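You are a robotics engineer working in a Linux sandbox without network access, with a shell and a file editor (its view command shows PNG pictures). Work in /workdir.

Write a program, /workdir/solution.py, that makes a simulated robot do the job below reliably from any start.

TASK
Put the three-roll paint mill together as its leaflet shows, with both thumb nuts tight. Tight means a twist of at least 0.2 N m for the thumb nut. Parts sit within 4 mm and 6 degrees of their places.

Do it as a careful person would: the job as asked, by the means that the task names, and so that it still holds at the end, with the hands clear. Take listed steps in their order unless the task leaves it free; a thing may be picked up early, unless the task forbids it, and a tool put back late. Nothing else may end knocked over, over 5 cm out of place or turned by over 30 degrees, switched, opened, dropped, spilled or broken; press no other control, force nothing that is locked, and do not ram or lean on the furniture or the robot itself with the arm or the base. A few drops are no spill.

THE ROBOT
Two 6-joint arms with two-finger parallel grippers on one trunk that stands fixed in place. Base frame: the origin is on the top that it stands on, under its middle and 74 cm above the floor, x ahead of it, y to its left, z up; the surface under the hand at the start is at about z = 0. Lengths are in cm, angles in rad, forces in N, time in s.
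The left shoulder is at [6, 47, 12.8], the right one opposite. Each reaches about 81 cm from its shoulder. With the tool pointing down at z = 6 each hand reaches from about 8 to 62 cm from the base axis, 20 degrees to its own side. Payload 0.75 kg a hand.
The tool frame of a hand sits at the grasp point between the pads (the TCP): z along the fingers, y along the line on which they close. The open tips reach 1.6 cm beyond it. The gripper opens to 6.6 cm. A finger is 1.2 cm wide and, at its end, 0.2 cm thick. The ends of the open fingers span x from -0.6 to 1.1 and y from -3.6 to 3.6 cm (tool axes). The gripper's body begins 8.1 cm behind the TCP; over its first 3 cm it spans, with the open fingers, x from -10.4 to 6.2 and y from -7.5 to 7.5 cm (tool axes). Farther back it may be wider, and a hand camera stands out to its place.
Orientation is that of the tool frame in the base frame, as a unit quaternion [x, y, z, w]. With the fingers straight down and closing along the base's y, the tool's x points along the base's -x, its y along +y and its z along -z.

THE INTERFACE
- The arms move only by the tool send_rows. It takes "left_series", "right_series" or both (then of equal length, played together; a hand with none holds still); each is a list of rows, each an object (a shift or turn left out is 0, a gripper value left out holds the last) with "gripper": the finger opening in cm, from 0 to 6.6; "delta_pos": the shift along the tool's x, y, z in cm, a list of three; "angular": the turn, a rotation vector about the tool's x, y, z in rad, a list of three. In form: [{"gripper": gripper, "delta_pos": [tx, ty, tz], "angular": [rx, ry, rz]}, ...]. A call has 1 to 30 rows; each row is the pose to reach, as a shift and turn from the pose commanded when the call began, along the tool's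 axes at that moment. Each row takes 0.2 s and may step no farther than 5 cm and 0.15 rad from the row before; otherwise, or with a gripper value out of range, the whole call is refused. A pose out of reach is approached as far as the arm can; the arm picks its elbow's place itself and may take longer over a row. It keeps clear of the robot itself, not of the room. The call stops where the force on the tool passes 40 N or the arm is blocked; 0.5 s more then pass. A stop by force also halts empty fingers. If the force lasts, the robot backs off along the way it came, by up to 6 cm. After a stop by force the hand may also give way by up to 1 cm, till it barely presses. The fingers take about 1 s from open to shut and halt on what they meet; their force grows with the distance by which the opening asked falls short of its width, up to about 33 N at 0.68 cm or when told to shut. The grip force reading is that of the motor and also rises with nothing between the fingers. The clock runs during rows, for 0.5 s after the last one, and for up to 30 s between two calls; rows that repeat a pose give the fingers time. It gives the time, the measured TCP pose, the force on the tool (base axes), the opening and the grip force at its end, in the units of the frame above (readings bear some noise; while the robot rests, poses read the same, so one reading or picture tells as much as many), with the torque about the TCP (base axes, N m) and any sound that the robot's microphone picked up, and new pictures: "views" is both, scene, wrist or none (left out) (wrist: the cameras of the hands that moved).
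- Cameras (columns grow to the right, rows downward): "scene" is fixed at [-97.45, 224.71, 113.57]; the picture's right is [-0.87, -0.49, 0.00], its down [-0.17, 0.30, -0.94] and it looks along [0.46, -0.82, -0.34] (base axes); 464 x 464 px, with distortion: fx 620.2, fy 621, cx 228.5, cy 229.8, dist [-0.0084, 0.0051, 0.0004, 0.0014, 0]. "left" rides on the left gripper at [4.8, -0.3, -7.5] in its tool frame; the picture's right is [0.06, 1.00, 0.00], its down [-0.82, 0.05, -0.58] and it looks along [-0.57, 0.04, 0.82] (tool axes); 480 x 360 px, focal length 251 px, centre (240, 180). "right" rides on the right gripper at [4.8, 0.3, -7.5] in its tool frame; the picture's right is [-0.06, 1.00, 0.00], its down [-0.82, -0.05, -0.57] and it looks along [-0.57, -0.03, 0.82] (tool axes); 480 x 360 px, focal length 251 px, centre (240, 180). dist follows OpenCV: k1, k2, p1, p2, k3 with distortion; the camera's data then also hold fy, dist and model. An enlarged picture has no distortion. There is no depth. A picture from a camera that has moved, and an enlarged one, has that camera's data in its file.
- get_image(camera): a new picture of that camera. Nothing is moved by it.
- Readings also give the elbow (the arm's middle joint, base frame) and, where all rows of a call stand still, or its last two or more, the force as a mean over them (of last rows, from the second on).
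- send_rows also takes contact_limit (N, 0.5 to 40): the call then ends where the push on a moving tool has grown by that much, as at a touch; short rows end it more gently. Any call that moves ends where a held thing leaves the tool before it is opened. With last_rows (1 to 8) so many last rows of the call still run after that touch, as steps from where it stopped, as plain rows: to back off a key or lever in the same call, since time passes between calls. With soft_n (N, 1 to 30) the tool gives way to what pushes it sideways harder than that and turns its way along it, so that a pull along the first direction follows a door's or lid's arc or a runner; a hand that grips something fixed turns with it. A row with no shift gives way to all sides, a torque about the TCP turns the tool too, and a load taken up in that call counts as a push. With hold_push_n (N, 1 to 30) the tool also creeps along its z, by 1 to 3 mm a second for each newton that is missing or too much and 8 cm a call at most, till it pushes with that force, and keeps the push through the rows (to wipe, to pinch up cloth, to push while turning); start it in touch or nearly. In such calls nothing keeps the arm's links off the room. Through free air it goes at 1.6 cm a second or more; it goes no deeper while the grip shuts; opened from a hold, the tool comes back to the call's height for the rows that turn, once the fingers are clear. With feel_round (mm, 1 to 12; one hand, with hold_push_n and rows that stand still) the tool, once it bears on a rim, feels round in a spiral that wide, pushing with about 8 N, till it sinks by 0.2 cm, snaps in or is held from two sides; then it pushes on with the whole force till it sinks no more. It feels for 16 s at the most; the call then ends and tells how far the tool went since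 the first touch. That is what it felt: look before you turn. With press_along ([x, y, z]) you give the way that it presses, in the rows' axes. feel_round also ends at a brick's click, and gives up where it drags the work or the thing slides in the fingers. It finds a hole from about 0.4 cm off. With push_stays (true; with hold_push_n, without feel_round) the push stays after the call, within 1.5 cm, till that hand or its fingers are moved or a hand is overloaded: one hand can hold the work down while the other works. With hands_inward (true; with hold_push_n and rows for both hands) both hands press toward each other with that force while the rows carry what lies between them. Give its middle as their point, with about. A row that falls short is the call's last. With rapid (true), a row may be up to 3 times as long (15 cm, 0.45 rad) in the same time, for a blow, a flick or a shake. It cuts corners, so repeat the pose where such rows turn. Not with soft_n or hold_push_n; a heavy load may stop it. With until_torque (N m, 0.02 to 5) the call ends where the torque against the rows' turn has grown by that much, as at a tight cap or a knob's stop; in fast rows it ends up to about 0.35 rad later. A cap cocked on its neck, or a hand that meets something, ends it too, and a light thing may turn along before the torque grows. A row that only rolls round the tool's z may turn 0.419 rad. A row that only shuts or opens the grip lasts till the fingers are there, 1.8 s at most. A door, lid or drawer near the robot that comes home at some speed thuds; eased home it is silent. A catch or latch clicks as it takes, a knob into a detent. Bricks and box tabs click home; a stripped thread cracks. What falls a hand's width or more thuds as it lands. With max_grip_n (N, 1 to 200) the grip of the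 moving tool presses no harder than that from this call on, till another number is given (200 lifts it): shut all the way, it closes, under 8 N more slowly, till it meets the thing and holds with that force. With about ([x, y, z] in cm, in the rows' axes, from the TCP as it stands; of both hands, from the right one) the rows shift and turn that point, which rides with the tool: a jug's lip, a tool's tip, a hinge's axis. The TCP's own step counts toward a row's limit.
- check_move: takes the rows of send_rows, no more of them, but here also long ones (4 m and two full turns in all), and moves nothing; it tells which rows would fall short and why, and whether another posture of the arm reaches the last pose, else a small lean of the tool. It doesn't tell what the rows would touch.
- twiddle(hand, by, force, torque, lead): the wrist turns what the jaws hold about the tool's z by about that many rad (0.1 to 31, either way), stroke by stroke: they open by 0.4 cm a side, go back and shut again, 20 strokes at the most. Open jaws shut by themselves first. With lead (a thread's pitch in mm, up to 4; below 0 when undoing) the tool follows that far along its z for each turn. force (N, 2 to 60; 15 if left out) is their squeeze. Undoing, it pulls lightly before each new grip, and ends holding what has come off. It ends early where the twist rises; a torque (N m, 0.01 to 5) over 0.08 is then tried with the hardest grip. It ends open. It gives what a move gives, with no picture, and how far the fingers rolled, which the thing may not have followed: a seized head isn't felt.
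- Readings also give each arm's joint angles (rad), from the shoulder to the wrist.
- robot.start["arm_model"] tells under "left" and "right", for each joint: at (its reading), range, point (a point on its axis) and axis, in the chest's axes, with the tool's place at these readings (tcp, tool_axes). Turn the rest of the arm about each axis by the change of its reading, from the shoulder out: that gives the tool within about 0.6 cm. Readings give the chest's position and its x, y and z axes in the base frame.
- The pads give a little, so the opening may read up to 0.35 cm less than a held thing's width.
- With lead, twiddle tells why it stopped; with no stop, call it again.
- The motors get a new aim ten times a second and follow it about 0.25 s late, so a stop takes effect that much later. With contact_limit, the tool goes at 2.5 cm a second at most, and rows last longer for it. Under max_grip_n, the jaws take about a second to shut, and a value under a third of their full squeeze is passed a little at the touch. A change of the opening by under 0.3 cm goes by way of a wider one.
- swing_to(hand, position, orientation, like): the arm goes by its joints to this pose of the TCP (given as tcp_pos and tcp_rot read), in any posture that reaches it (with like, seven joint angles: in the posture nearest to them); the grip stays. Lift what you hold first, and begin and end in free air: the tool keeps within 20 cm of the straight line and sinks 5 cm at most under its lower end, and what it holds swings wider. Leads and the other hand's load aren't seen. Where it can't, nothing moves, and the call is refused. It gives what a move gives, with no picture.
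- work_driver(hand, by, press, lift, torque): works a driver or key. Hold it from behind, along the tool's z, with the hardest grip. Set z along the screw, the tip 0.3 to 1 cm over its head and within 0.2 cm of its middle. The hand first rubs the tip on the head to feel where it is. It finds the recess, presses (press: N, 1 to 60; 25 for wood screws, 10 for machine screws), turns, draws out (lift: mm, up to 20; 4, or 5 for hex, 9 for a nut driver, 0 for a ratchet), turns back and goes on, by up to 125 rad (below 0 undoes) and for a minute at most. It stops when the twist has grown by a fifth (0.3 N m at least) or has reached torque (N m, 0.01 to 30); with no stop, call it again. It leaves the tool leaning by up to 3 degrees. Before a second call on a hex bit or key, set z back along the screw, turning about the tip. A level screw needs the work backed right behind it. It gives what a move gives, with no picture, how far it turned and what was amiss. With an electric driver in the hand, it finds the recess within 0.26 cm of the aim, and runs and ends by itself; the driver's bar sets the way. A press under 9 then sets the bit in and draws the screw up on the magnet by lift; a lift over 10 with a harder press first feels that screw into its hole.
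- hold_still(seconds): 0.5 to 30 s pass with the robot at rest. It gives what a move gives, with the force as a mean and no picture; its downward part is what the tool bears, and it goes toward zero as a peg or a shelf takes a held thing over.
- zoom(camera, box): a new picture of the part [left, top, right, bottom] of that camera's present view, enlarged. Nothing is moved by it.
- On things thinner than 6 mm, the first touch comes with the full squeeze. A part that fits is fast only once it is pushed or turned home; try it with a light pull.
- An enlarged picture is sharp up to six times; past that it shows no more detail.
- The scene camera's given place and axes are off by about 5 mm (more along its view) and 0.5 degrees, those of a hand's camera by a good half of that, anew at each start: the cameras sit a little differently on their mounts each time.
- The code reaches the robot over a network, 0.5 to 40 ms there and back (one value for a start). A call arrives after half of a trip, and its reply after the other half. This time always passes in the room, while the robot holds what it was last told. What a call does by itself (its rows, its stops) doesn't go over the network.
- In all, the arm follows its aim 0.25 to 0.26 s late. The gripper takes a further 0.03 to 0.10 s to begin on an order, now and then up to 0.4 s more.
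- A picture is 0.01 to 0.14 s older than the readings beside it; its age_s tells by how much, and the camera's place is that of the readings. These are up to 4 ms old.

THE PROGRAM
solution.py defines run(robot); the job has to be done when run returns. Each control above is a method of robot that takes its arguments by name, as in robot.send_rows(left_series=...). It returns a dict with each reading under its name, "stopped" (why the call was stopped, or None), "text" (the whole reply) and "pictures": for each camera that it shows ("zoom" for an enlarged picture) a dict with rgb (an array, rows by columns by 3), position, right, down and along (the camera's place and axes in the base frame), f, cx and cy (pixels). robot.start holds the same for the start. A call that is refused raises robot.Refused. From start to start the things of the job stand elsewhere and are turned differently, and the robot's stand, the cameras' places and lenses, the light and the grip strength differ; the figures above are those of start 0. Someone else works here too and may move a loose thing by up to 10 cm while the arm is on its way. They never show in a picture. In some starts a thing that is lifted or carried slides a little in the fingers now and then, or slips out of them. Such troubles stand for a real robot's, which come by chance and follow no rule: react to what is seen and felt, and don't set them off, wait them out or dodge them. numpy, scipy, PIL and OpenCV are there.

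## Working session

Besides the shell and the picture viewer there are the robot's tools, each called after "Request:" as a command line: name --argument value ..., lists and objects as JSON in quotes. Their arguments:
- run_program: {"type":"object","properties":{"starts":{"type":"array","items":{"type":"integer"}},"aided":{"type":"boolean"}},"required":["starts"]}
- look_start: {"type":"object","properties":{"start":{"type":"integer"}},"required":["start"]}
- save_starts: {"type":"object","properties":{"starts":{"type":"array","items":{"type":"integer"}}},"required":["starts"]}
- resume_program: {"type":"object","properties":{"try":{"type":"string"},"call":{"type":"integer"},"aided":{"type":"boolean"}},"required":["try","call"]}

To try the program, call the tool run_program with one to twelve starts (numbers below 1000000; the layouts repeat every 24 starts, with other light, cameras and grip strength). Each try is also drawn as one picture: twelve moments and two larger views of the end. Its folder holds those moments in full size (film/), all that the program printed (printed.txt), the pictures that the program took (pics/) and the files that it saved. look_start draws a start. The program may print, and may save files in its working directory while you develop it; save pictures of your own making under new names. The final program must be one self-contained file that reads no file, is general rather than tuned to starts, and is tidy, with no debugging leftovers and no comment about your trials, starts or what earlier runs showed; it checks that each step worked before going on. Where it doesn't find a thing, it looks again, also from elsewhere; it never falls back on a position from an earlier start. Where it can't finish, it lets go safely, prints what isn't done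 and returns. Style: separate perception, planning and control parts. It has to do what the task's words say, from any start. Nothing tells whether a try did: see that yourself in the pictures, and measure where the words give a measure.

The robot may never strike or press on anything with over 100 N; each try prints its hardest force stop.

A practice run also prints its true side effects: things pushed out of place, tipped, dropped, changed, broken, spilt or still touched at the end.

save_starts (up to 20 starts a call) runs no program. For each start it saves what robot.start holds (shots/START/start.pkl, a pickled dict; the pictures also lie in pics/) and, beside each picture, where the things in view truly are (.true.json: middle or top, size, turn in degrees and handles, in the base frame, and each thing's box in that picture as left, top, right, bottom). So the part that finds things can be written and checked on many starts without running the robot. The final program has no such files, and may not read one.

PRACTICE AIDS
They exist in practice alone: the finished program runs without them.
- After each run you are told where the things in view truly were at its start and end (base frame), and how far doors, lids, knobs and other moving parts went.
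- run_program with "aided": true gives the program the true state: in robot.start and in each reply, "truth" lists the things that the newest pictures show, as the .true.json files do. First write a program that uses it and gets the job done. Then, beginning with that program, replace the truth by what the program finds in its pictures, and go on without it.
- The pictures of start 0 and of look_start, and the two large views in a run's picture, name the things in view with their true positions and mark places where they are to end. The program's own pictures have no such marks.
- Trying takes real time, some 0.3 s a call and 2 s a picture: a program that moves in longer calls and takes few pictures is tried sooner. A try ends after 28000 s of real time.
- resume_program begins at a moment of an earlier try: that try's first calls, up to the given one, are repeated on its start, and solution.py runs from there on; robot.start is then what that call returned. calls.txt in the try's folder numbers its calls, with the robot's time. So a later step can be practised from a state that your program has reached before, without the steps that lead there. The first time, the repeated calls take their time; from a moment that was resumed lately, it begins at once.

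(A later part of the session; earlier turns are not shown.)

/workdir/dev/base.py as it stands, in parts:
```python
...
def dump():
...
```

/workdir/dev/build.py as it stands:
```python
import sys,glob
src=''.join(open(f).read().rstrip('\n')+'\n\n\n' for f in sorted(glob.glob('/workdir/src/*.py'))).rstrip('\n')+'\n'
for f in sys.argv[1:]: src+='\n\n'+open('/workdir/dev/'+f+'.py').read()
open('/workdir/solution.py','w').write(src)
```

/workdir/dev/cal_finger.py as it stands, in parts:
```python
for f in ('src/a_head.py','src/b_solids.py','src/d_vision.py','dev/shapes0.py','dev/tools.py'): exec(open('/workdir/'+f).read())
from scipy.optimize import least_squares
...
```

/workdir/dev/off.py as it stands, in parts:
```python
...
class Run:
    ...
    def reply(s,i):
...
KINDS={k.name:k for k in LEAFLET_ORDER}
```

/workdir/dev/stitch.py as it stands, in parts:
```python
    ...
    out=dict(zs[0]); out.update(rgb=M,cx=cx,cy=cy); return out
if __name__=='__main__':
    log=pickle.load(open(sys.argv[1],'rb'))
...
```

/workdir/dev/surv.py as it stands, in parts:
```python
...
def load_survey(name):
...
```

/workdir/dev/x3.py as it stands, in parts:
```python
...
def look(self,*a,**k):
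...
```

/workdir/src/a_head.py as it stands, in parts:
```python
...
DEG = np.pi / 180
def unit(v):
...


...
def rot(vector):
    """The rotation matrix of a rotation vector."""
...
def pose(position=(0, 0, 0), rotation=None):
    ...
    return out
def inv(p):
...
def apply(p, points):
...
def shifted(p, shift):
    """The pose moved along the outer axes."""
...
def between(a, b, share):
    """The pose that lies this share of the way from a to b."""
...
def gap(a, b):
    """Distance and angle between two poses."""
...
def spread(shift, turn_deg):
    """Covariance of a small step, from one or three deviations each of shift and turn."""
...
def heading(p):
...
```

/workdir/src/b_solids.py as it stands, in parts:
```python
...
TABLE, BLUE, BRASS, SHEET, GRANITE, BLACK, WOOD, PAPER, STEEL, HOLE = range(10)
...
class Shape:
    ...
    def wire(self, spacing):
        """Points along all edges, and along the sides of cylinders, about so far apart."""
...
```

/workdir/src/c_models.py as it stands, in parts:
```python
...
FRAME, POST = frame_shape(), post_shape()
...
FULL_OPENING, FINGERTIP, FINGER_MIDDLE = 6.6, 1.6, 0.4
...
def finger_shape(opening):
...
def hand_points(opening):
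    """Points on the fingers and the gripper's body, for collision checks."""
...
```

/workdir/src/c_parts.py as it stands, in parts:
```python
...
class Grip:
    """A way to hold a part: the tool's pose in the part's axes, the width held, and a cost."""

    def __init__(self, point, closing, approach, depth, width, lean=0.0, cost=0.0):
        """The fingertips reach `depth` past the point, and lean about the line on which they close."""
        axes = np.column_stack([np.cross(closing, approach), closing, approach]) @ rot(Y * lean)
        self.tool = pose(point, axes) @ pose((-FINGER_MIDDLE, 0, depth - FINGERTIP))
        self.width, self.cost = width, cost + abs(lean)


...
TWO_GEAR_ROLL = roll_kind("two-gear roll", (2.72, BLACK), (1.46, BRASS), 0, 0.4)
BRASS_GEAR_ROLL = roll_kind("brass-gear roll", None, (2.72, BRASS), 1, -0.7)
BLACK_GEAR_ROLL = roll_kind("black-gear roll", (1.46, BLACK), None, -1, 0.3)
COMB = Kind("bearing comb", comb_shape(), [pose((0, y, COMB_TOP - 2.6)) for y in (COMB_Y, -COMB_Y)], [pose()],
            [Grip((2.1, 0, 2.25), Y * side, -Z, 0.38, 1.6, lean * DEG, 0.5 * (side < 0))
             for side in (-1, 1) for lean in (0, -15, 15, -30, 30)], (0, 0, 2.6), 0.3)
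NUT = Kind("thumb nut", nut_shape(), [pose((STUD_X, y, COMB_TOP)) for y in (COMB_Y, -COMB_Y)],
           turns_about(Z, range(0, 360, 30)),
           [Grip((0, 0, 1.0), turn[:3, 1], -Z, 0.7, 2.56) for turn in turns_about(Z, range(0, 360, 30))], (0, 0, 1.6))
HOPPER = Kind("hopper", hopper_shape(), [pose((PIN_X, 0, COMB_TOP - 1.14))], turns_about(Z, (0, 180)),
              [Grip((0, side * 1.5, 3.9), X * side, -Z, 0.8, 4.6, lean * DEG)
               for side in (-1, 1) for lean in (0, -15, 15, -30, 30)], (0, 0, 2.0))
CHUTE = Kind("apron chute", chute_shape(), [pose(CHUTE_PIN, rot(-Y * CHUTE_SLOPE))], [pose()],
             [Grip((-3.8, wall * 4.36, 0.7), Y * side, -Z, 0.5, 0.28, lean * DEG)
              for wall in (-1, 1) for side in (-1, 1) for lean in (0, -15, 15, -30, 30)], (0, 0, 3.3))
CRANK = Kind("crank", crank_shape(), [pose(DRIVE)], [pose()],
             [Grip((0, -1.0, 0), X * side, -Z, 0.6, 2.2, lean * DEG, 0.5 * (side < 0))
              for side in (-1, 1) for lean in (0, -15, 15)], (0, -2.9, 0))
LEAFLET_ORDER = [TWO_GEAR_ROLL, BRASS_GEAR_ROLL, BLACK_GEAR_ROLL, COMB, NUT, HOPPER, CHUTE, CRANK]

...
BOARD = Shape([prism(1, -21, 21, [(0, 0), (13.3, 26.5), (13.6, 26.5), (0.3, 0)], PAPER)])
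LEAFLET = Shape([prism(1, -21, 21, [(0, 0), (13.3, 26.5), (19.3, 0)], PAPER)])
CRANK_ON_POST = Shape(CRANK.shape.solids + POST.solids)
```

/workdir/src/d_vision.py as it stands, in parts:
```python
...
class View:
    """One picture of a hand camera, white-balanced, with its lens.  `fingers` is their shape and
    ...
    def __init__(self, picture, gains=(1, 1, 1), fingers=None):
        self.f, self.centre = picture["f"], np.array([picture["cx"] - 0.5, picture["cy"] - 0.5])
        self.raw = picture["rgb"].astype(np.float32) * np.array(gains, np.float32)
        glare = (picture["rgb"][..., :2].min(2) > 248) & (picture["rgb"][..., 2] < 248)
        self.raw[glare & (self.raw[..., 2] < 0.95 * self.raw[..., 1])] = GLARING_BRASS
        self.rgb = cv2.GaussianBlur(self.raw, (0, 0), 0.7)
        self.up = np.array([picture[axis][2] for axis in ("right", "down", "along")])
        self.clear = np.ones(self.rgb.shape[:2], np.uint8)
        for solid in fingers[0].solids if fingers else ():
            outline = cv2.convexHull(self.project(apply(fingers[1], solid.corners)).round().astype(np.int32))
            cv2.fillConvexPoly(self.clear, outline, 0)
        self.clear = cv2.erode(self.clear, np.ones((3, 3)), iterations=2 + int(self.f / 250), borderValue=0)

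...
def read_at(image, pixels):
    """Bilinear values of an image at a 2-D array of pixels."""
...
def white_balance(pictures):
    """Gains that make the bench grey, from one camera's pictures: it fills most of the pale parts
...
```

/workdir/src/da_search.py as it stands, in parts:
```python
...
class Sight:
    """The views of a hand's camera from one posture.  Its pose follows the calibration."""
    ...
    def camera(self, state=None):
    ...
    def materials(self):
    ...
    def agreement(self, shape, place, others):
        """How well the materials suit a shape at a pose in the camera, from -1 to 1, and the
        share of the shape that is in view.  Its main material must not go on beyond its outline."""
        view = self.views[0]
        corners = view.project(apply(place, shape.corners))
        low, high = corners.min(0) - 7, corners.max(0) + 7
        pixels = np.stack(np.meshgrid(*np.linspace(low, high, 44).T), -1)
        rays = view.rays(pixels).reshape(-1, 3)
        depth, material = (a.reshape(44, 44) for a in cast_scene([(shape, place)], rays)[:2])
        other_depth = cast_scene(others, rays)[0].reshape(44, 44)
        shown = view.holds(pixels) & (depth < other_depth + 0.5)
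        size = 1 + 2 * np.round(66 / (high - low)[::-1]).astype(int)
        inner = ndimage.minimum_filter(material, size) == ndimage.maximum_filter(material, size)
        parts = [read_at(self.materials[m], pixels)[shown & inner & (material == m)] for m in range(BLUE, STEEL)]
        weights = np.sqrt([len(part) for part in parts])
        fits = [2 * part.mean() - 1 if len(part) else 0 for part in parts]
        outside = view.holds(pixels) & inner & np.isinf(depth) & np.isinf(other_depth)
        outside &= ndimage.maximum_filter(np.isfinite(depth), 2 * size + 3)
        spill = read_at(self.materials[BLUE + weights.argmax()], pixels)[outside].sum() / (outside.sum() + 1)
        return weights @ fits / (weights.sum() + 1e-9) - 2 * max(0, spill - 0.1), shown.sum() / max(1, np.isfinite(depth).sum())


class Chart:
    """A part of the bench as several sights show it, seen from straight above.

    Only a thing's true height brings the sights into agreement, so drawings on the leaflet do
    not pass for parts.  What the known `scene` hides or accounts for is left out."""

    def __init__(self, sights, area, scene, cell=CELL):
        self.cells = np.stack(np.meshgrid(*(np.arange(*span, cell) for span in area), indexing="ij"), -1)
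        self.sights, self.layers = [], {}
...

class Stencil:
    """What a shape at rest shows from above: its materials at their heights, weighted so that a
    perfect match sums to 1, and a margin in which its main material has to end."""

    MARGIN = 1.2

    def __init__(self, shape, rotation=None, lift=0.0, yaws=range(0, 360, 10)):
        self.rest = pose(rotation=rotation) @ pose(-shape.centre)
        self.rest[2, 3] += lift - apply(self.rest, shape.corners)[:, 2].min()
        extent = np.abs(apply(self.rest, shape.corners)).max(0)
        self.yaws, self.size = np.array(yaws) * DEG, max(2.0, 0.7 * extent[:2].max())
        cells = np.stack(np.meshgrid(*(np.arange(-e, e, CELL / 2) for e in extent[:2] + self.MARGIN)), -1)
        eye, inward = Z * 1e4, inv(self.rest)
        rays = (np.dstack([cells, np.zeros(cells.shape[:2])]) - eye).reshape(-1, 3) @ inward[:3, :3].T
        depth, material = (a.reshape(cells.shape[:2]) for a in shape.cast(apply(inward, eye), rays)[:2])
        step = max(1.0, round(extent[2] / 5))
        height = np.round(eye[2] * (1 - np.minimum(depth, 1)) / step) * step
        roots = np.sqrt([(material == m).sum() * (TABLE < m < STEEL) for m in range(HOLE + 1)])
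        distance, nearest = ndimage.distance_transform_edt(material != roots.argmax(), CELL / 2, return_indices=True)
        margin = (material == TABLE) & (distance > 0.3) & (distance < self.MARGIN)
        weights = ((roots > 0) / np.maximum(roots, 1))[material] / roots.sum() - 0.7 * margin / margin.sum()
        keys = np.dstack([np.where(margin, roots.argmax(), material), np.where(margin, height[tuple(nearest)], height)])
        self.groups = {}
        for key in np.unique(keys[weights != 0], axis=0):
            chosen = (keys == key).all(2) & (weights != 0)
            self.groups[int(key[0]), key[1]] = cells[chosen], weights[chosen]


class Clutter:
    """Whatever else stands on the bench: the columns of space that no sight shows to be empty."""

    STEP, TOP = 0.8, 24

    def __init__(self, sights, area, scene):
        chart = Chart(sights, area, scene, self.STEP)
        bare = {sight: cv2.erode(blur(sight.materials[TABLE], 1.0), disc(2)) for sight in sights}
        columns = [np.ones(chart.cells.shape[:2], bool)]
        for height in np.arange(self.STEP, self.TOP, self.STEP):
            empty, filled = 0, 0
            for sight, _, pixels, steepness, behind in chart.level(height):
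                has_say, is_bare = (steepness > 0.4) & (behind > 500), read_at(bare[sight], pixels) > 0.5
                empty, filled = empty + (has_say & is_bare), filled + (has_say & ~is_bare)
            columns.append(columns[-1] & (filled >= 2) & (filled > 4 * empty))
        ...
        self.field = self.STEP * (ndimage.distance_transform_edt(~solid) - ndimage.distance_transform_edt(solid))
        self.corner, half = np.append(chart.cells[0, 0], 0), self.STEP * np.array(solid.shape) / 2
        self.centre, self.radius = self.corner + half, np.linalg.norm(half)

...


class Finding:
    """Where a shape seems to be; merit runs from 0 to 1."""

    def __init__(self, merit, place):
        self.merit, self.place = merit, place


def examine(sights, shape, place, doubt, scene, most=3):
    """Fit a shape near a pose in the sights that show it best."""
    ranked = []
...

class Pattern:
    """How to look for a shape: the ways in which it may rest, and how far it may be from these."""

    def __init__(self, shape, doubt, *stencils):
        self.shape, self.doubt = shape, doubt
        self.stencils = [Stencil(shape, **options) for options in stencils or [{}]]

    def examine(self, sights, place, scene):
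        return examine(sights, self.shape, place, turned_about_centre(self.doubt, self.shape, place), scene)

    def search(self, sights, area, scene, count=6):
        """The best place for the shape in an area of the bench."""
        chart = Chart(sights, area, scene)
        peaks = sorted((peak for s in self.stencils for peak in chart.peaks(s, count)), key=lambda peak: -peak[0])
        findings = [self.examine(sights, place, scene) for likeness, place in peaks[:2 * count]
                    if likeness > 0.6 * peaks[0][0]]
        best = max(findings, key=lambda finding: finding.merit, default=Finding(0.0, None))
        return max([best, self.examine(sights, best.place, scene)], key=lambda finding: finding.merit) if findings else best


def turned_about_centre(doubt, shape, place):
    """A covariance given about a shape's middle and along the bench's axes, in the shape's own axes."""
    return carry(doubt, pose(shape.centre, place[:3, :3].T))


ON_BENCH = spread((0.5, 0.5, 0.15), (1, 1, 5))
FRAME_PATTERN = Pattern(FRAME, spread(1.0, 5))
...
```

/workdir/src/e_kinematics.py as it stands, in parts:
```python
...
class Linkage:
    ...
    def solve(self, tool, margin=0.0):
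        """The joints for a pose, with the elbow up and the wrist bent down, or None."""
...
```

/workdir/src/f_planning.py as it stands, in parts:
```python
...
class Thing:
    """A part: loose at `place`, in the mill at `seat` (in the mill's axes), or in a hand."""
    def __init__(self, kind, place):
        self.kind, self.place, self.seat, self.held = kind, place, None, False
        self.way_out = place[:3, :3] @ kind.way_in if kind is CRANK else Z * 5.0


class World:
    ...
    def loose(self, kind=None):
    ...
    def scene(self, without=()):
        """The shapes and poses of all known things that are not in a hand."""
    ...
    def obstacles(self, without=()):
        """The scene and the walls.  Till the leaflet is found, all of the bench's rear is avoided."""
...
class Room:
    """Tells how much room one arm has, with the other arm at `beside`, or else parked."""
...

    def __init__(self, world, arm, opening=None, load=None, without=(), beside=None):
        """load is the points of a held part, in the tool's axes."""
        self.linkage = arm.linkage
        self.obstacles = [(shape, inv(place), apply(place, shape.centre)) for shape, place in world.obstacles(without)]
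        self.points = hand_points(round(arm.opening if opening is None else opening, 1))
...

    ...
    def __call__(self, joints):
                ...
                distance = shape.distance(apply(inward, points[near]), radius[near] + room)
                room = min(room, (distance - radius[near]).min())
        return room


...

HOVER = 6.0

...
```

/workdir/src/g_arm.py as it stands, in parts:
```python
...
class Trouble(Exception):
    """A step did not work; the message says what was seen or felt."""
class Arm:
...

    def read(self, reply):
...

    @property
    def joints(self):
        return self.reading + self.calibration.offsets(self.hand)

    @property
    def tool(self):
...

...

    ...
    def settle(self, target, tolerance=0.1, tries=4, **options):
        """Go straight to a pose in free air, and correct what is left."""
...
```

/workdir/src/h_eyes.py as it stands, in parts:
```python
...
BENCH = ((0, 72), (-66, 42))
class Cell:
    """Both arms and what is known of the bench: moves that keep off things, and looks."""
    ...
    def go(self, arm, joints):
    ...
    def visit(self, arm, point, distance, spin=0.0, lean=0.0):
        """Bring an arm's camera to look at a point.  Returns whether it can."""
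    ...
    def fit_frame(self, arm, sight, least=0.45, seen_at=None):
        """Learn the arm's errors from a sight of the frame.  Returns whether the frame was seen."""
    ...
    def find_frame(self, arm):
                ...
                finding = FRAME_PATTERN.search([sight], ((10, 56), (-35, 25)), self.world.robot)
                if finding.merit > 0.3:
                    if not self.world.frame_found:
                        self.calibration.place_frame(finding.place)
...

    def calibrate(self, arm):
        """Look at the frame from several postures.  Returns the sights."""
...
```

```bash
cd /workdir; python3 - <<'E'
p='src/da_search.py'; s=open(p).read()
old=s[s.index("        spill = read_at("):s.index("class Chart:")]
s=s.replace(old,'''        main = BLUE + weights.argmax()
        spill = (main != PAPER) * read_at(self.materials[main], pixels)[outside].sum() / (outside.sum() + 1)
        return (weights @ fits / (weights.sum() + 1e-9) - 2 * max(0, spill - 0.1),
                shown.sum() / max(1, np.isfinite(depth).sum()))


''')
i=s.index("class Pattern:"); j=s.index("def turned_about_centre")
s=s[:i]+'''class Pattern:
    """How to look for a shape: the merit that a finding needs, the ways in which the shape may
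    rest, and how far it may be from these."""

    def __init__(self, shape, least, doubt, *stencils):
        self.shape, self.least, self.doubt = shape, least, doubt
        self.stencils = [Stencil(shape, **options) for options in stencils or [{}]]

    def examine(self, sights, place, scene):
        return examine(sights, self.shape, place, turned_about_centre(self.doubt, self.shape, place), scene)

    def search(self, sights, area, scene, hints=(), count=6):
        """The best place for the shape in an area of the bench or at some hinted poses, or None."""
        chart = Chart(sights, area, scene)
        peaks = sorted((peak for s in self.stencils for peak in chart.peaks(s, count)), key=lambda peak: -peak[0])
        places = [place for likeness, place in peaks[:2 * count] if likeness > 0.6 * peaks[0][0]]
        best = Finding(0.0, None)
        for place in [*hints, *places]:
            best = max(best, self.examine(sights, place, scene))
        if best.merit > 0:
            best = max(best, self.examine(sights, best.place, scene))
        return best if best.merit > self.least else None


'''+s[j:]
i=s.index("ON_BENCH = ")
s=s[:i]+'''def around(point, reach):
    return [(middle - reach, middle + reach) for middle in point[:2]]


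# Parts are sought in this order, so that a roll with more gears can't pass for one with fewer.
ON_BENCH = spread((0.5, 0.5, 0.15), (1, 1, 5))
PATTERNS = {CRANK: Pattern(CRANK_ON_POST, 0.25, ON_BENCH),
            **{kind: Pattern(kind.shape, 0.15, spread(0.5, 5), {"lift": -0.3}, {"lift": 0.8}) for kind in ROLLS},
            **{kind: Pattern(kind.shape, 0.25, ON_BENCH) for kind in (CHUTE, HOPPER, COMB)},
            NUT: Pattern(NUT.shape, 0.4, ON_BENCH, {"yaws": [0]})}
FRAME_PATTERN = Pattern(FRAME, 0.3, spread(1.0, 5))
BOARD_PATTERN = Pattern(BOARD, 0.4, spread((2, 2, 0.3), (0.5, 1, 5)), *({"yaws": [yaw]} for yaw in (-7, 0, 7)))
'''
s=s.replace('''        self.merit, self.place = merit, place
''','''        self.merit, self.place = merit, place

    def __gt__(self, other):
        return self.merit > other.merit
''')
open(p,'w').write(s)

p='src/c_parts.py'; s=open(p).read()
s=s.replace('''    """A way to hold a part: the tool's pose in the part's axes, the width held, and a cost."""

    def __init__(self, point, closing, approach, depth, width, lean=0.0, cost=0.0):
        """The fingertips reach `depth` past the point, and lean about the line on which they close."""''','''    """A way to hold a part: the tool's pose in the part's axes, the width held, and a cost."""

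    def __init__(self, point, closing, approach, depth, width, lean=0.0, cost=0.0, mounts=True):
        """The fingertips reach `depth` past the point, and lean about the line on which they close.
        A grip that does not serve to mount the part serves to move it on the bench."""''').replace("self.width, self.cost = width, cost + abs(lean)","self.width, self.cost, self.mounts = width, cost + abs(lean), mounts")
s=s.replace('''[Grip((2.1, 0, 2.25), Y * side, -Z, 0.38, 1.6, lean * DEG, 0.5 * (side < 0))
             for side in (-1, 1) for lean in (0, -15, 15, -30, 30)]''','''[Grip((x, 0, 2.25), Y * side, -Z, 0.38, 1.6, lean * DEG, 0.5 * (side * x < 0) + 0.2 * (x < 0))
             for x in (2.1, -2.05) for side in (-1, 1) for lean in (0, -15, 15, -30, 30)]''')
s=s.replace('''[Grip((0, 0, 1.0), turn[:3, 1], -Z, 0.7, 2.56) for turn in turns_about(Z, range(0, 360, 30))], (0, 0, 1.6))''','''[Grip((0, 0, 1.0), turn[:3, 1], -Z, 0.7 - abs(lean) / 200, 2.56, lean * DEG, mounts=lean == 0)
            for turn in turns_about(Z, range(0, 360, 30)) for lean in (0, -20, 20, -40, 40)], (0, 0, 1.6))''')
s=s.replace("LEAFLET_ORDER = [TWO_GEAR_ROLL, BRASS_GEAR_ROLL, BLACK_GEAR_ROLL, COMB, NUT, HOPPER, CHUTE, CRANK]","ROLLS = [TWO_GEAR_ROLL, BRASS_GEAR_ROLL, BLACK_GEAR_ROLL]\nLEAFLET_ORDER = [*ROLLS, COMB, NUT, HOPPER, CHUTE, CRANK]")
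open(p,'w').write(s)

p='src/f_planning.py'; s=open(p).read()
s=s.replace('''        self.way_out = place[:3, :3] @ kind.way_in if kind is CRANK else Z * 5.0
''','''
    @property
    def centre(self):
        return apply(self.place, self.kind.shape.centre)
''')
s=s.replace('''    def __init__(self, world, arm, opening=None, load=None, without=(), beside=None):
        """load is the points of a held part, in the tool's axes."""
        self.linkage = arm.linkage
''','''    def __init__(self, world, arm, opening=None, load=None, without=(), beside=None):
        """load is the points of a held part, in the tool's axes."""
        self.linkage, self.clutter = arm.linkage, world.clutter
''')
s=s.replace('''                room = min(room, (distance - radius[near]).min())
        return room
''','''                room = min(room, (distance - radius[near]).min())
        return room if self.clutter is None else min(room, (self.clutter.distance(points) - radius).min())
''')
s=s[:s.index("HOVER = 6.0")].rstrip()+'\n'
open(p,'w').write(s)

p='src/da_search.py'; s=open(p).read()
i=s.index("        self.corner, half = np.append"); j=s.index("class Finding")
s=s[:i]+'''        self.corner = np.append(chart.cells[0, 0], 0)

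    def distance(self, points):
        """How far points are from the clutter.  Low down, shadows and the blur round known things
        swell it, so there it counts for less."""
        index = (points - self.corner) / self.STEP
        inner = index.clip(0, np.array(self.field.shape) - 1)
        distance = ndimage.map_coordinates(self.field, inner.T, order=1) + self.STEP * np.linalg.norm(index - inner, axis=1)
        return np.where(points[:, 2] < self.LOW, np.maximum(distance + 1.5, 0.2), distance + 0.5)


'''+s[j:]
s=s.replace("STEP, TOP = 0.8, 24","STEP, LOW, TOP = 0.8, 7, 24")
open(p,'w').write(s)
E
cat > src/fa_grasps.py <<'E'
# ======================================================================================
# Planning: how to take a part and where to put it
# ======================================================================================

HOVER, RETREAT, RELEASE = 6.0, 3.5, 0.5


def slant(tool):
    return np.arccos(np.clip(-tool[2, 2], -1, 1))


def line_room(room, start, end, count=4):
    """The least room on a straight move; far below zero where it is out of reach."""
    path = [room.linkage.solve(between(start, end, share), 0.06) for share in np.linspace(0, 1, count)]
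    return -9.0 if any(joints is None for joints in path) else min(map(room, path))


class Take:
    """How an arm takes a part: the grip, the opening on the way in, and the shifts that lead out."""

    def __init__(self, arm, grip, opening, way_out, cost):
        self.arm, self.grip, self.opening, self.way_out, self.cost = arm, grip, opening, way_out, cost


class Transfer:
    """A take, and where the part goes: to a seat, short of which it is let go if the fingers have
    no room there, or else to a place on the bench."""

    def __init__(self, take, seat=None, short=0.0, place=None):
        self.take, self.seat, self.short, self.place = take, seat, short, place


def ways_out(world, thing):
    """Ways to lift a part, the simplest first.  One that lies under something is first drawn aside."""
    if thing.kind is CRANK and gap(thing.place, world.post)[0] < 1:
        off = thing.place[:3, :3] @ CRANK.way_in
        return [[off, off + 5 * Z]]
    sides = [length * rot(Z * (heading(thing.place) + angle))[:, 0]
             for length in (1.5, 3, 4.5) for angle in np.arange(8) * np.pi / 4]
    return [[height * Z] for height in (5, 8, 11)] + [[side + 0.3 * Z, side + height * Z] for side in sides for height in (5, 11)]


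def plan_way_out(world, arm, thing, grip):
    tool = thing.place @ grip.tool
    room = Room(world, arm, grip.width, apply(inv(grip.tool), thing.kind.points), [thing])
    least = min(0, line_room(room, tool, tool, 1)) - 0.15
    for way in ways_out(world, thing):
        poses = [tool] + [shifted(tool, shift) for shift in way]
        if line_room(room, poses[-1], poses[-1], 1) > 1.2 and all(
                line_room(room, a, b, 2 + int(gap(a, b)[0] / 0.8)) > least for a, b in itertools.pairwise(poses)):
            return way
    return None


def plan_take(world, arm, thing, grip):
    """How an arm can take a part with a grip, or None.  A lack of room adds to the cost."""
    tool = thing.place @ grip.tool
    shut = line_room(Room(world, arm, grip.width, without=[thing]), tool, tool, 1)
    choices = []
    for spare in (2.0, 1.4, 0.9) if shut > -0.1 else ():
        opening = min(FULL_OPENING, grip.width + spare)
        least = min(shut, line_room(Room(world, arm, opening, without=[thing]), tool, tool @ pose(-Z * HOVER), 6))
        if least > -0.1:
            choices.append((2 * max(0, 0.5 - least) + 10 * max(0, 0.05 - least) + 0.3 * (2.0 - spare), opening))
        if least >= min(shut, 0.5):
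            break
    way_out = choices and plan_way_out(world, arm, thing, grip)
    if not way_out:
        return None
    cost, opening = min(choices)
    return Take(arm, grip, opening, way_out, cost + 0.3 * (len(way_out) - 1))


def plan_put(world, arm, thing, grip, seat):
    """How far short of a seat the part has to be let go; None if the hand can't put it there."""
    frame, kind = world.calibration.frame(), thing.kind
    tool, way = frame @ seat @ grip.tool, frame[:3, :3] @ kind.way_in
    room = Room(world, arm, grip.width + RELEASE, without=[thing])
    for short in np.arange(0, kind.fall + 0.01, 0.1):
        end = shifted(tool, short * unit(way))
        if line_room(room, end, end, 1) > -0.05:
            least = min(line_room(room, end, shifted(tool, way)), line_room(room, end, end @ pose(-Z * RETREAT)))
            return short if least > -0.05 else None
    return None


def plan_transfer(world, arms, thing, seat, limit=np.inf):
    """The cheapest way for one hand to take a part and put it in a seat, or None."""
    kind, choices = thing.kind, []
    for arm, grip in itertools.product(arms, kind.grips):
        take = thing.place @ grip.tool
        if grip.mounts and slant(take) < 1.0 and arm.linkage.solve(take, 0.06) is not None:
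            for turn in kind.turns:
                put = world.calibration.frame() @ seat @ turn @ grip.tool
                joints = arm.linkage.solve(put, 0.06)
                if joints is not None:
                    choices.append((grip.cost + slant(take) + slant(put) + 0.05 * abs(joints[5]), arm, grip, seat @ turn))
    best, takes = None, {}
    for cost, arm, grip, turned in sorted(choices, key=lambda choice: choice[0]):
        if cost >= limit:
            break
        if (arm, grip) not in takes:
            takes[arm, grip] = plan_take(world, arm, thing, grip)
        take = takes[arm, grip]
        short = plan_put(world, arm, thing, grip, turned) if take and cost + take.cost < limit else None
        if short is not None and cost + take.cost + 0.5 * short < limit:
            best, limit = Transfer(take, turned, short), cost + take.cost + 0.5 * short
    return best


def free_places(world, thing, arms):
    """Poses in which a part can rest on the bench, the handiest for these arms and roomiest first."""
    shape, frame = thing.kind.shape, world.calibration.frame()
    cells = np.stack(np.meshgrid(np.arange(-4, 72), np.arange(-70, 44), [1.5], indexing="ij"), -1).reshape(76, 114, 3)
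    points = cells.reshape(-1, 3)
    free = np.min([points[:, 0] - 2, world.clutter.distance(points) - 1.5]
                  + [other.distance(apply(inv(place), points), 5) for other, place in world.obstacles([thing])]
                  + [kind.shape.distance(apply(inv(frame @ kind.seats[0]), points + 2 * Z), 5) for kind in (CHUTE, CRANK)],
                  axis=0).reshape(cells.shape[:2])
    spots = cells[12:-12:2, 12:-12:2].reshape(-1, 3) * [1, 1, 0]
    stretch = np.max([np.abs(np.linalg.norm(spots - arm.linkage.shoulder * [1, 1, 0], axis=1) - 36) for arm in arms], axis=0)
    choices = []
    for yaw in np.arange(12) * np.pi / 6:
        rest = pose(rotation=rot(Z * yaw)) @ resting(shape)
        index = np.round(spots[:, None] + apply(rest, thing.kind.points) - cells[0, 0]).astype(int)
        room = free[index[..., 0], index[..., 1]].min(1)
        choices += [(max(stretch[k], 12) - 3 * min(room[k], 4), shifted(rest, spots[k])) for k in np.flatnonzero(room > 1.5)]
    return [place for _, place in sorted(choices, key=lambda choice: choice[0])]


def plan_set_down(world, arms, thing, seat, takes):
    """A place on the bench to which one of these takes can bring a part, and from which it can be mounted."""
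    takers = {take.arm for take in takes}
    mounter = min(arms, key=lambda arm: np.linalg.norm(arm.linkage.shoulder - (world.calibration.frame() @ seat)[:3, 3]))
    rooms = [Room(world, take.arm, take.grip.width + RELEASE, without=[thing]) for take in takes]
    before, tried = thing.place, 0
    for place in free_places(world, thing, {mounter} if mounter in takers else takers | {mounter})[:600]:
        for take, room in zip(takes, rooms):
            tool = place @ take.grip.tool
            if tried < 25 and slant(tool) < 0.9 and line_room(room, tool, tool @ pose(-Z * HOVER)) > 0.1:
                thing.place, tried = place, tried + 1
                onward = plan_transfer(world, arms, thing, seat, 1.5 + 0.15 * tried)
                thing.place = before
                if onward:
                    return Transfer(take, place=place)
                break
    return None


def plan_relay(world, arms, thing, seat):
    """How to move a part to a better place on the bench, or None."""
    choices = [(grip.cost + slant(thing.place @ grip.tool), arm, grip) for arm in arms for grip in thing.kind.grips
               if slant(thing.place @ grip.tool) < 1.0 and arm.linkage.solve(thing.place @ grip.tool, 0.06) is not None]
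    takes = []
    for cost, arm, grip in sorted(choices, key=lambda choice: choice[0]):
        take = len(takes) < 6 and plan_take(world, arm, thing, grip)
        if take:
            takes.append((cost + take.cost, take))
    takes = [take for cost, take in sorted(takes, key=lambda entry: entry[0]) if cost < min(c for c, _ in takes) + 0.8]
    return plan_set_down(world, arms, thing, seat, takes) if takes else None


def on_frame(world, thing):
    """Whether a loose part lies in the mill's frame, where the rolls would shut it in."""
    return (np.abs(apply(inv(world.calibration.frame()), thing.centre) - FRAME.centre)[:2] < FRAME.half[:2] - 1).all()
E
python3 - <<'E'
p='/workdir/src/da_search.py'; s=open(p).read()
s=s.replace('''        self.rest = pose(rotation=rotation) @ pose(-shape.centre)
        self.rest[2, 3] += lift - apply(self.rest, shape.corners)[:, 2].min()
''','''        self.rest = shifted(resting(shape, rotation), lift * Z)
''').replace('''class Stencil:''','''def resting(shape, rotation=None):
    """The pose of a shape that is turned so and lies on the bench, with its middle over the origin."""
    place = pose(rotation=rotation) @ pose(-shape.centre)
    return shifted(place, -Z * apply(place, shape.corners)[:, 2].min())


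class Stencil:''')
open(p,'w').write(s)
p='/workdir/src/h_eyes.py'; s=open(p).read()
s=s.replace('''                if finding.merit > 0.3:
''','''                if finding:
''')
s+='''
    def note_find(self, thing, finding):
        thing.place = finding.place
        if thing.kind is CRANK:
            self.world.post = finding.place

    def survey(self, sights):
        """Find the leaflet, the loose parts and the clutter anew, in sights of the whole bench."""
        world = self.world
        for arm in self.arms:
            arm.balance([sight for sight in sights if sight.hand == arm.hand])
        world.things = [thing for thing in world.things if thing not in world.loose()]
        board = BOARD_PATTERN.search(sights, ((40, 85), BENCH[1]), world.scene([LEAFLET]), count=1)
        world.leaflet = board.place if board else world.leaflet
        for kind, pattern in PATTERNS.items():
            for _ in range(len(kind.seats) - sum(thing.kind is kind for thing in world.things)):
                finding = pattern.search(sights, BENCH, world.scene([POST] * (kind is CRANK)))
                if finding:
                    world.things.append(Thing(kind, finding.place))
                    self.note_find(world.things[-1], finding)
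        world.clutter = Clutter(sights, BENCH, world.scene())

    def refind(self, thing, sights, reach):
        """Look for a loose part round the place where it was.  Returns whether it was found."""
        without = [thing] + [POST] * (thing.kind is CRANK)
        hints = [thing.place] + [thing.place @ flip for flip in thing.kind.look_alikes]
        finding = PATTERNS[thing.kind].search(sights, around(thing.centre, reach), self.world.scene(without), hints, 3)
        if finding:
            self.note_find(thing, finding)
        return bool(finding)

    def locate(self, arm, thing):
        """Take a nearer look at a loose part and its neighbours, and look round if it has been moved."""
        sights = []
        for distance, spin in ((24, 0), (24, 1.3), (36, -1.3), (36, 0.6)):
            if self.visit(arm, thing.centre, distance, spin):
                sights.append(arm.look())
                if len(sights) > 1 and self.refind(thing, sights, 16):
                    if min(gap(thing.place, sight.camera())[0] for sight in sights) > 34:
                        return self.locate(arm, thing)
                    for other in self.world.loose():
                        if other is not thing and np.linalg.norm(other.centre - thing.centre) < 16:
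                            self.refind(other, sights, 14)
                    return
        self.world.things.remove(thing)
        raise Trouble("the %s is not where it was" % thing.kind.name)
'''
open(p,'w').write(s)
E
sed -i 's/^    L=min(T\[.leaflet.\].*$/    L=min(T["leaflet"],key=lambda t:t["centre"][1]); w.leaflet=pose(L["centre"])@pose(-LEAFLET.centre)/' dev/plan_all.py
```

```text
(no output)
```

```bash
cd /workdir; python3 - <<'E'
p='src/h_eyes.py'; s=open(p).read()
i=s.index("    def refind(")
s=s[:i]+'''    def refind(self, thing, sights, reach):
        """Look for a loose part round the place where it was.  Returns whether it was found."""
        scene = self.world.scene([thing] + [POST] * (thing.kind is CRANK))
        finding = PATTERNS[thing.kind].search(sights, around(thing.centre, reach), scene, [thing.place], 3)
        if finding:
            self.note_find(thing, finding)
        return bool(finding)

    def locate(self, arm, thing):
        """Take a nearer look at a loose part and its neighbours, and look round if it has been moved."""
        sights = []
        for distance, spin in ((24, 0), (24, 1.3), (36, -1.3), (36, 0.6)):
            if self.visit(arm, thing.centre, distance, spin):
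                sights.append(arm.look(apply(thing.place, thing.kind.shape.corners)))
            if len(sights) > 1 and self.refind(thing, sights[-2:], 16):
                for other in self.world.loose():
                    if other is not thing and np.linalg.norm(other.centre - thing.centre) < 16:
                        self.refind(other, sights[-2:], 14)
                return
        self.world.things.remove(thing)
        raise Trouble("the %s is not where it was" % thing.kind.name)
'''
open(p,'w').write(s)
p='src/d_vision.py'; s=open(p).read()
s=s.replace('''        self.f, self.centre = picture["f"]''','''        self.picture, self.fingers = picture, fingers
        self.f, self.centre = picture["f"]''')
open(p,'w').write(s)
p='src/h_eyes.py'; s=open(p).read()
s=s.replace('''        for arm in self.arms:
            arm.balance([sight for sight in sights if sight.hand == arm.hand])
''','''        sights = [sight for arm in self.arms for sight in arm.balance([s for s in sights if s.hand == arm.hand])]
''')
open(p,'w').write(s)
p='src/g_arm.py'; s=open(p).read()
s+='''
    def balance(self, sights):
        """Set the camera's white balance from some sights, and return them with it applied."""
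        views = [sight.views[0] for sight in sights]
        if len(views) > 2:
            self.gains = white_balance([view.picture for view in views])
        return [Sight(self.hand, sight.reading, self.calibration, View(view.picture, self.gains, view.fingers))
                for sight, view in zip(sights, views)]
'''
open(p,'w').write(s)
p='src/da_search.py'; s=open(p).read()
s=s.replace("np.maximum(distance + 1.5, 0.2), distance + 0.5)","distance + 1.5, distance + 0.5)")
open(p,'w').write(s)
E
cat > dev/plan_all.py <<'E'
exec(open('/workdir/dev/surv.py').read())
class R0:
    def __init__(s,st): s.start=st
def surveyed(n):
    f=f'/tmp/w{n}.pkl'; R,w,S,T=load_survey('025_start'+n); c=Cell(R0(R.reply(0))); c.calibration.state=w.calibration.state; w=c.world; w.frame_found=True
    if not os.path.exists(f):
        c.survey(S); pickle.dump(([(t.kind.name,t.place) for t in w.things],w.post,w.leaflet,w.clutter.__dict__),open(f,'wb'))
    th,w.post,w.leaflet,cd=pickle.load(open(f,'rb')); w.things=[Thing(KINDS[k],p) for k,p in th]; w.clutter=Clutter.__new__(Clutter); w.clutter.__dict__=cd
    return c,w,T
def desc(w,th,tr):
    t=tr.take; tool=th.place@t.grip.tool; P=apply(tool,hand_points(round(t.opening,1))); cd=w.clutter.distance(P).min()
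    return '%s%d/%d%s%s%s%s'%(t.arm.hand[0],np.degrees(slant(tool)),np.degrees(slant((tr.seat if tr.seat is not None else tr.place)@t.grip.tool)),'s%.1f'%tr.short if tr.short else '','' if t.cost<0.1 else '!%.1f'%t.cost,'c%.1f'%cd if cd<0.6 else '','w' if len(t.way_out)>1 and th.kind is not CRANK else '')
if __name__=='__main__' and 'plan_all' in sys.argv[0]:
  for n in sys.argv[1:]:
    c,w,T=surveyed(n); out=[]; t0=time.time()
    for th in w.loose():
        if on_frame(w,th):
            tr=plan_relay(w,c.arms,th,th.kind.seats[0]); out.append('CLEAR:'+(desc(w,th,tr)+str(tr.place[:2,3].round()) if tr else 'NONE'))
            if tr: th.place=tr.place
    for k in LEAFLET_ORDER:
        for seat in k.seats:
            ths=w.loose(k); trs=[(plan_transfer(w,c.arms,th,seat),th) for th in ths]; trs=[x for x in trs if x[0]] or trs
            tr,th=trs[0]
            if tr is None:
                tr=plan_relay(w,c.arms,th,seat)
                if tr is None: out.append('NONE:%s%s'%(k.name,th.place[:2,3].round())); th.seat=seat; continue
                out.append('RELAY:'+k.name[:5]+desc(w,th,tr)+str(tr.place[:2,3].round())); th.place=tr.place; tr=plan_transfer(w,c.arms,th,seat)
            out.append(desc(w,th,tr)); th.seat=tr.seat
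    print(n,' '.join(out),'%.0fs'%(time.time()-t0),flush=True)
E
(python3 dev/plan_all.py 0 1 2 3 4 5 > /tmp/o1 2>&1 &  python3 dev/plan_all.py 9 10 14 15 16 19 > /tmp/o2 2>&1; wait); cat /tmp/o1 /tmp/o2
```

```text
0 l14/14!0.7c0.3 r2/14s1.1 l0/29s0.2 r0/0 r0/0 r0/0!0.4 RELAY:thumbr19/19!0.6[  8. -18.] r0/0!0.4 r1/0 r0/29 r0/0!0.7 3s
1 l13/14!0.4c0.5 l18/14s1.8 l0/29s0.2!0.2c0.4 r0/0 r0/0 l0/0!0.5 r0/0!0.4 r0/0 r0/29 r0/0!0.7 3s
2 r2/0 RELAY:brassl12/14[10.  1.] r14/14s1.1 r1/29s0.2 r0/0 r0/0 r0/0!0.4 r0/0!0.4 r1/0!0.4 r0/29 r0/0!0.7 3s
3 CLEAR:NONE l14/14!0.4c0.5 r3/0s1.7 NONE:black-gear roll[32. -5.] r0/0 r0/0 r0/0!0.4 r0/0!0.5 r0/0 r1/29 r0/0!0.7 3s
4 l14/21!0.7c0.3 r4/14s1.0 NONE:black-gear roll[53.  7.] r0/0 r0/0 r0/0!0.4 r0/0!0.5 NONE:hopper[47. -9.] r0/29 r0/0!0.7 2s
5 l0/14!0.7c0.4 r4/0s1.6 l15/29s0.3!0.7 r0/0 r0/0 r0/0!0.4 r0/0!0.5 r0/0 r0/29!0.3w r0/0!0.7 3s
9 l25/27!0.7c0.3 r2/14s1.1!0.5 l0/29s0.2!0.9c0.1 r0/0 r0/0 l0/0!0.5 r0/0!0.4 r1/0 r0/29 r0/0!0.7 4s
10 CLEAR:NONE l0/14!0.2c0.4 l18/14s1.8 NONE:black-gear roll[35. -2.] r0/0 r0/0 r0/0!0.4 r0/0!0.4 r0/0!0.3 r0/29 r0/0!0.7 3s
14 l1/14 r12/21s1.2 l1/29s0.3!0.8 r0/0 r0/0 r0/0!0.4 r0/0!0.5 r0/0 r0/29 r0/0!0.7 3s
15 CLEAR:NONE l13/14!0.5c0.4 r15/0s1.7c0.5 NONE:black-gear roll[33. -4.] r0/0 r14/14!0.3w r0/0!0.4 r0/0!0.4 r1/0 r0/29 r0/0!0.7 2s
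16 l15/14!0.3c0.6 r15/0s1.6!0.3w l0/29s0.3!0.3c0.5 r0/0 RELAY:bearil14/14!0.3w[12.  0.] r0/0 r0/0!0.4 r0/0!0.5 r1/0 r0/29 r0/0!0.7 3s
19 l2/14 l21/14s1.8!0.3c0.5 l1/29s0.3 l0/0 r0/0 r0/0!0.5 r0/0!0.4 r1/0 r0/29 r0/0!0.7 3s
```

```bash
cd /workdir; cat > dev/x3.py <<'E'
@recorded
def run(robot):
    c=Cell(robot); arm=c.right; c.calibrate(arm); F=c.calibration.frame
    def at(x,z,lean): return F()@Grip((x,0,z),Y,-Z,0,0,lean*DEG).tool
    arm.grip(0.5); c.go(arm,arm.linkage.solve(at(0,14,0))); c.fit_frame(arm,arm.look())
    for x,z,lean in ((0,7,0),(0,6,0),(0,5,0),(0,4,0),(0,3,0),(0,2.2,0),(0,2.6,-30),(0,2.6,-45),(-2,2.6,-45),(-4,2.6,-45),(-4,2.6,-30),(-7,2.6,0),(-7,2.6,-20),(0,9,0)):
        try: arm.settle(at(x,z,lean))
        except Trouble as e: print(e); continue
        arm.grip(6.6); arm.grip(6.6); w=arm.opening
        P=apply(inv(F())@arm.tool,finger_shape(round(w,1)).wire(0.2))
        print(x,z,lean,'open',w,arm.reply['right_gripper_force'],'tip',apply(inv(F())@arm.tool,(0.4,0,1.6)),'model room %.2f'%FRAME.distance(P,3).min()); arm.grip(0.5)
E
python3 dev/build.py rec x3
```

```text
(no output)
```

Request:
run_program --starts '[0]' --aided true

```text
start 0: the program ran to its end; ended at 199 s after 107 calls; force stops 0; side effects: none; picture: runs/026_start0/film.png
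truly, at the start (base frame, cm): two-gear roll middle [34.9, 17.5, 3.4], turned -90.0 degrees; brass-gear roll middle [16.3, 6.5, 2.3], turned -59.0 degrees; black-gear roll middle [20.3, 23.2, 2.0], turned -116.0 degrees; bearing comb middle [14.8, -24.5, 1.9], turned -96.0 degrees; bearing comb middle [46.4, -25.5, 1.9], turned -5.0 degrees; steel hopper middle [33.6, -22.6, 2.0], turned -108.0 degrees; steel apron chute middle [45.0, -43.0, 0.9], turned 86.0 degrees; roll mill crank middle [33.4, -34.0, 5.1], turned 90.0 degrees; thumb nut middle [49.7, -2.7, 0.8], turned 137.0 degrees; thumb nut middle [25.7, -23.3, 0.8], turned 88.0 degrees; piston middle [32.4, 32.5, 4.1], turned -90.0 degrees; palm knob middle [23.9, 34.0, 1.2], turned 90.0 degrees; steel barrel middle [33.4, 40.5, 3.1], turned -90.0 degrees; leaflet middle [64.8, -10.5, 13.3], turned -90.0 degrees; brass screw cap middle [24.4, 41.0, 0.8], turned 90.0 degrees
truly, at the end (base frame, cm): two-gear roll middle [34.9, 17.5, 3.4], turned -90.0 degrees; brass-gear roll middle [16.3, 6.5, 2.3], turned -59.0 degrees; black-gear roll middle [20.3, 23.2, 2.0], turned -116.0 degrees; bearing comb middle [14.8, -24.5, 1.9], turned -96.0 degrees; bearing comb middle [46.4, -25.5, 1.9], turned -5.0 degrees; steel hopper middle [33.6, -22.6, 2.0], turned -108.0 degrees; steel apron chute middle [45.0, -43.0, 0.9], turned 86.0 degrees; roll mill crank middle [33.4, -34.0, 5.1], turned 90.0 degrees; thumb nut middle [49.7, -2.7, 0.8], turned 137.0 degrees; steel barrel middle [33.4, 40.5, 3.1], turned -90.0 degrees; leaflet middle [64.8, -10.5, 13.3], turned -90.0 degrees; brass screw cap middle [24.4, 41.0, 0.8], turned 90.0 degrees; piston middle [32.4, 32.5, 4.1], turned -90.0 degrees; palm knob middle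 [23.9, 34.0, 1.2], turned 90.0 degrees; leaflet middle [59.8, 53.0, 13.3], turned -90.0 degrees; brass nozzle middle [23.9, 69.2, 2.9], turned -90.0 degrees
0 7 0 open 6.59 0.1 tip [0.16 0.23 7.28] model room 0.03
0 6 0 open 5.9 0.0 tip [ 0.21 -0.04  6.11] model room -0.12
0 5 0 open 4.9 0.0 tip [-0.08 -0.04  4.79] model room -0.25
0 4 0 open 4.46 0.1 tip [-0.11 -0.08  3.56] model room -0.38
0 3 0 open 4.32 0.0 tip [-0.09 -0.05  2.8 ] model room -0.35
0 2.2 0 open 4.21 0.1 tip [-0.09 -0.05  2.2 ] model room -0.31
0 2.6 -30 open 4.21 0.1 tip [-0.04 -0.1   2.7 ] model room -0.34
0 2.6 -45 open 4.21 0.1 tip [ 0.04 -0.1   2.6 ] model room -0.31
-2 2.6 -45 open 4.21 0.1 tip [-1.98 -0.11  2.6 ] model room -0.36
-4 2.6 -45 open 4.97 0.1 tip [-4.17 -0.07  2.61] model room -0.50
-4 2.6 -30 open 4.36 0.1 tip [-4.05 -0.08  2.58] model room -0.40
-7 2.6 0 open 4.28 0.2 tip [-7.18 -0.08  2.4 ] model room -0.32
-7 2.6 -20 open 5.69 0.1 tip [-7.06 -0.    2.68] model room -0.17
0 9 0 open 6.59 0.2 tip [ 0.08 -0.17  8.95] model room 0.62
cpu 2
```

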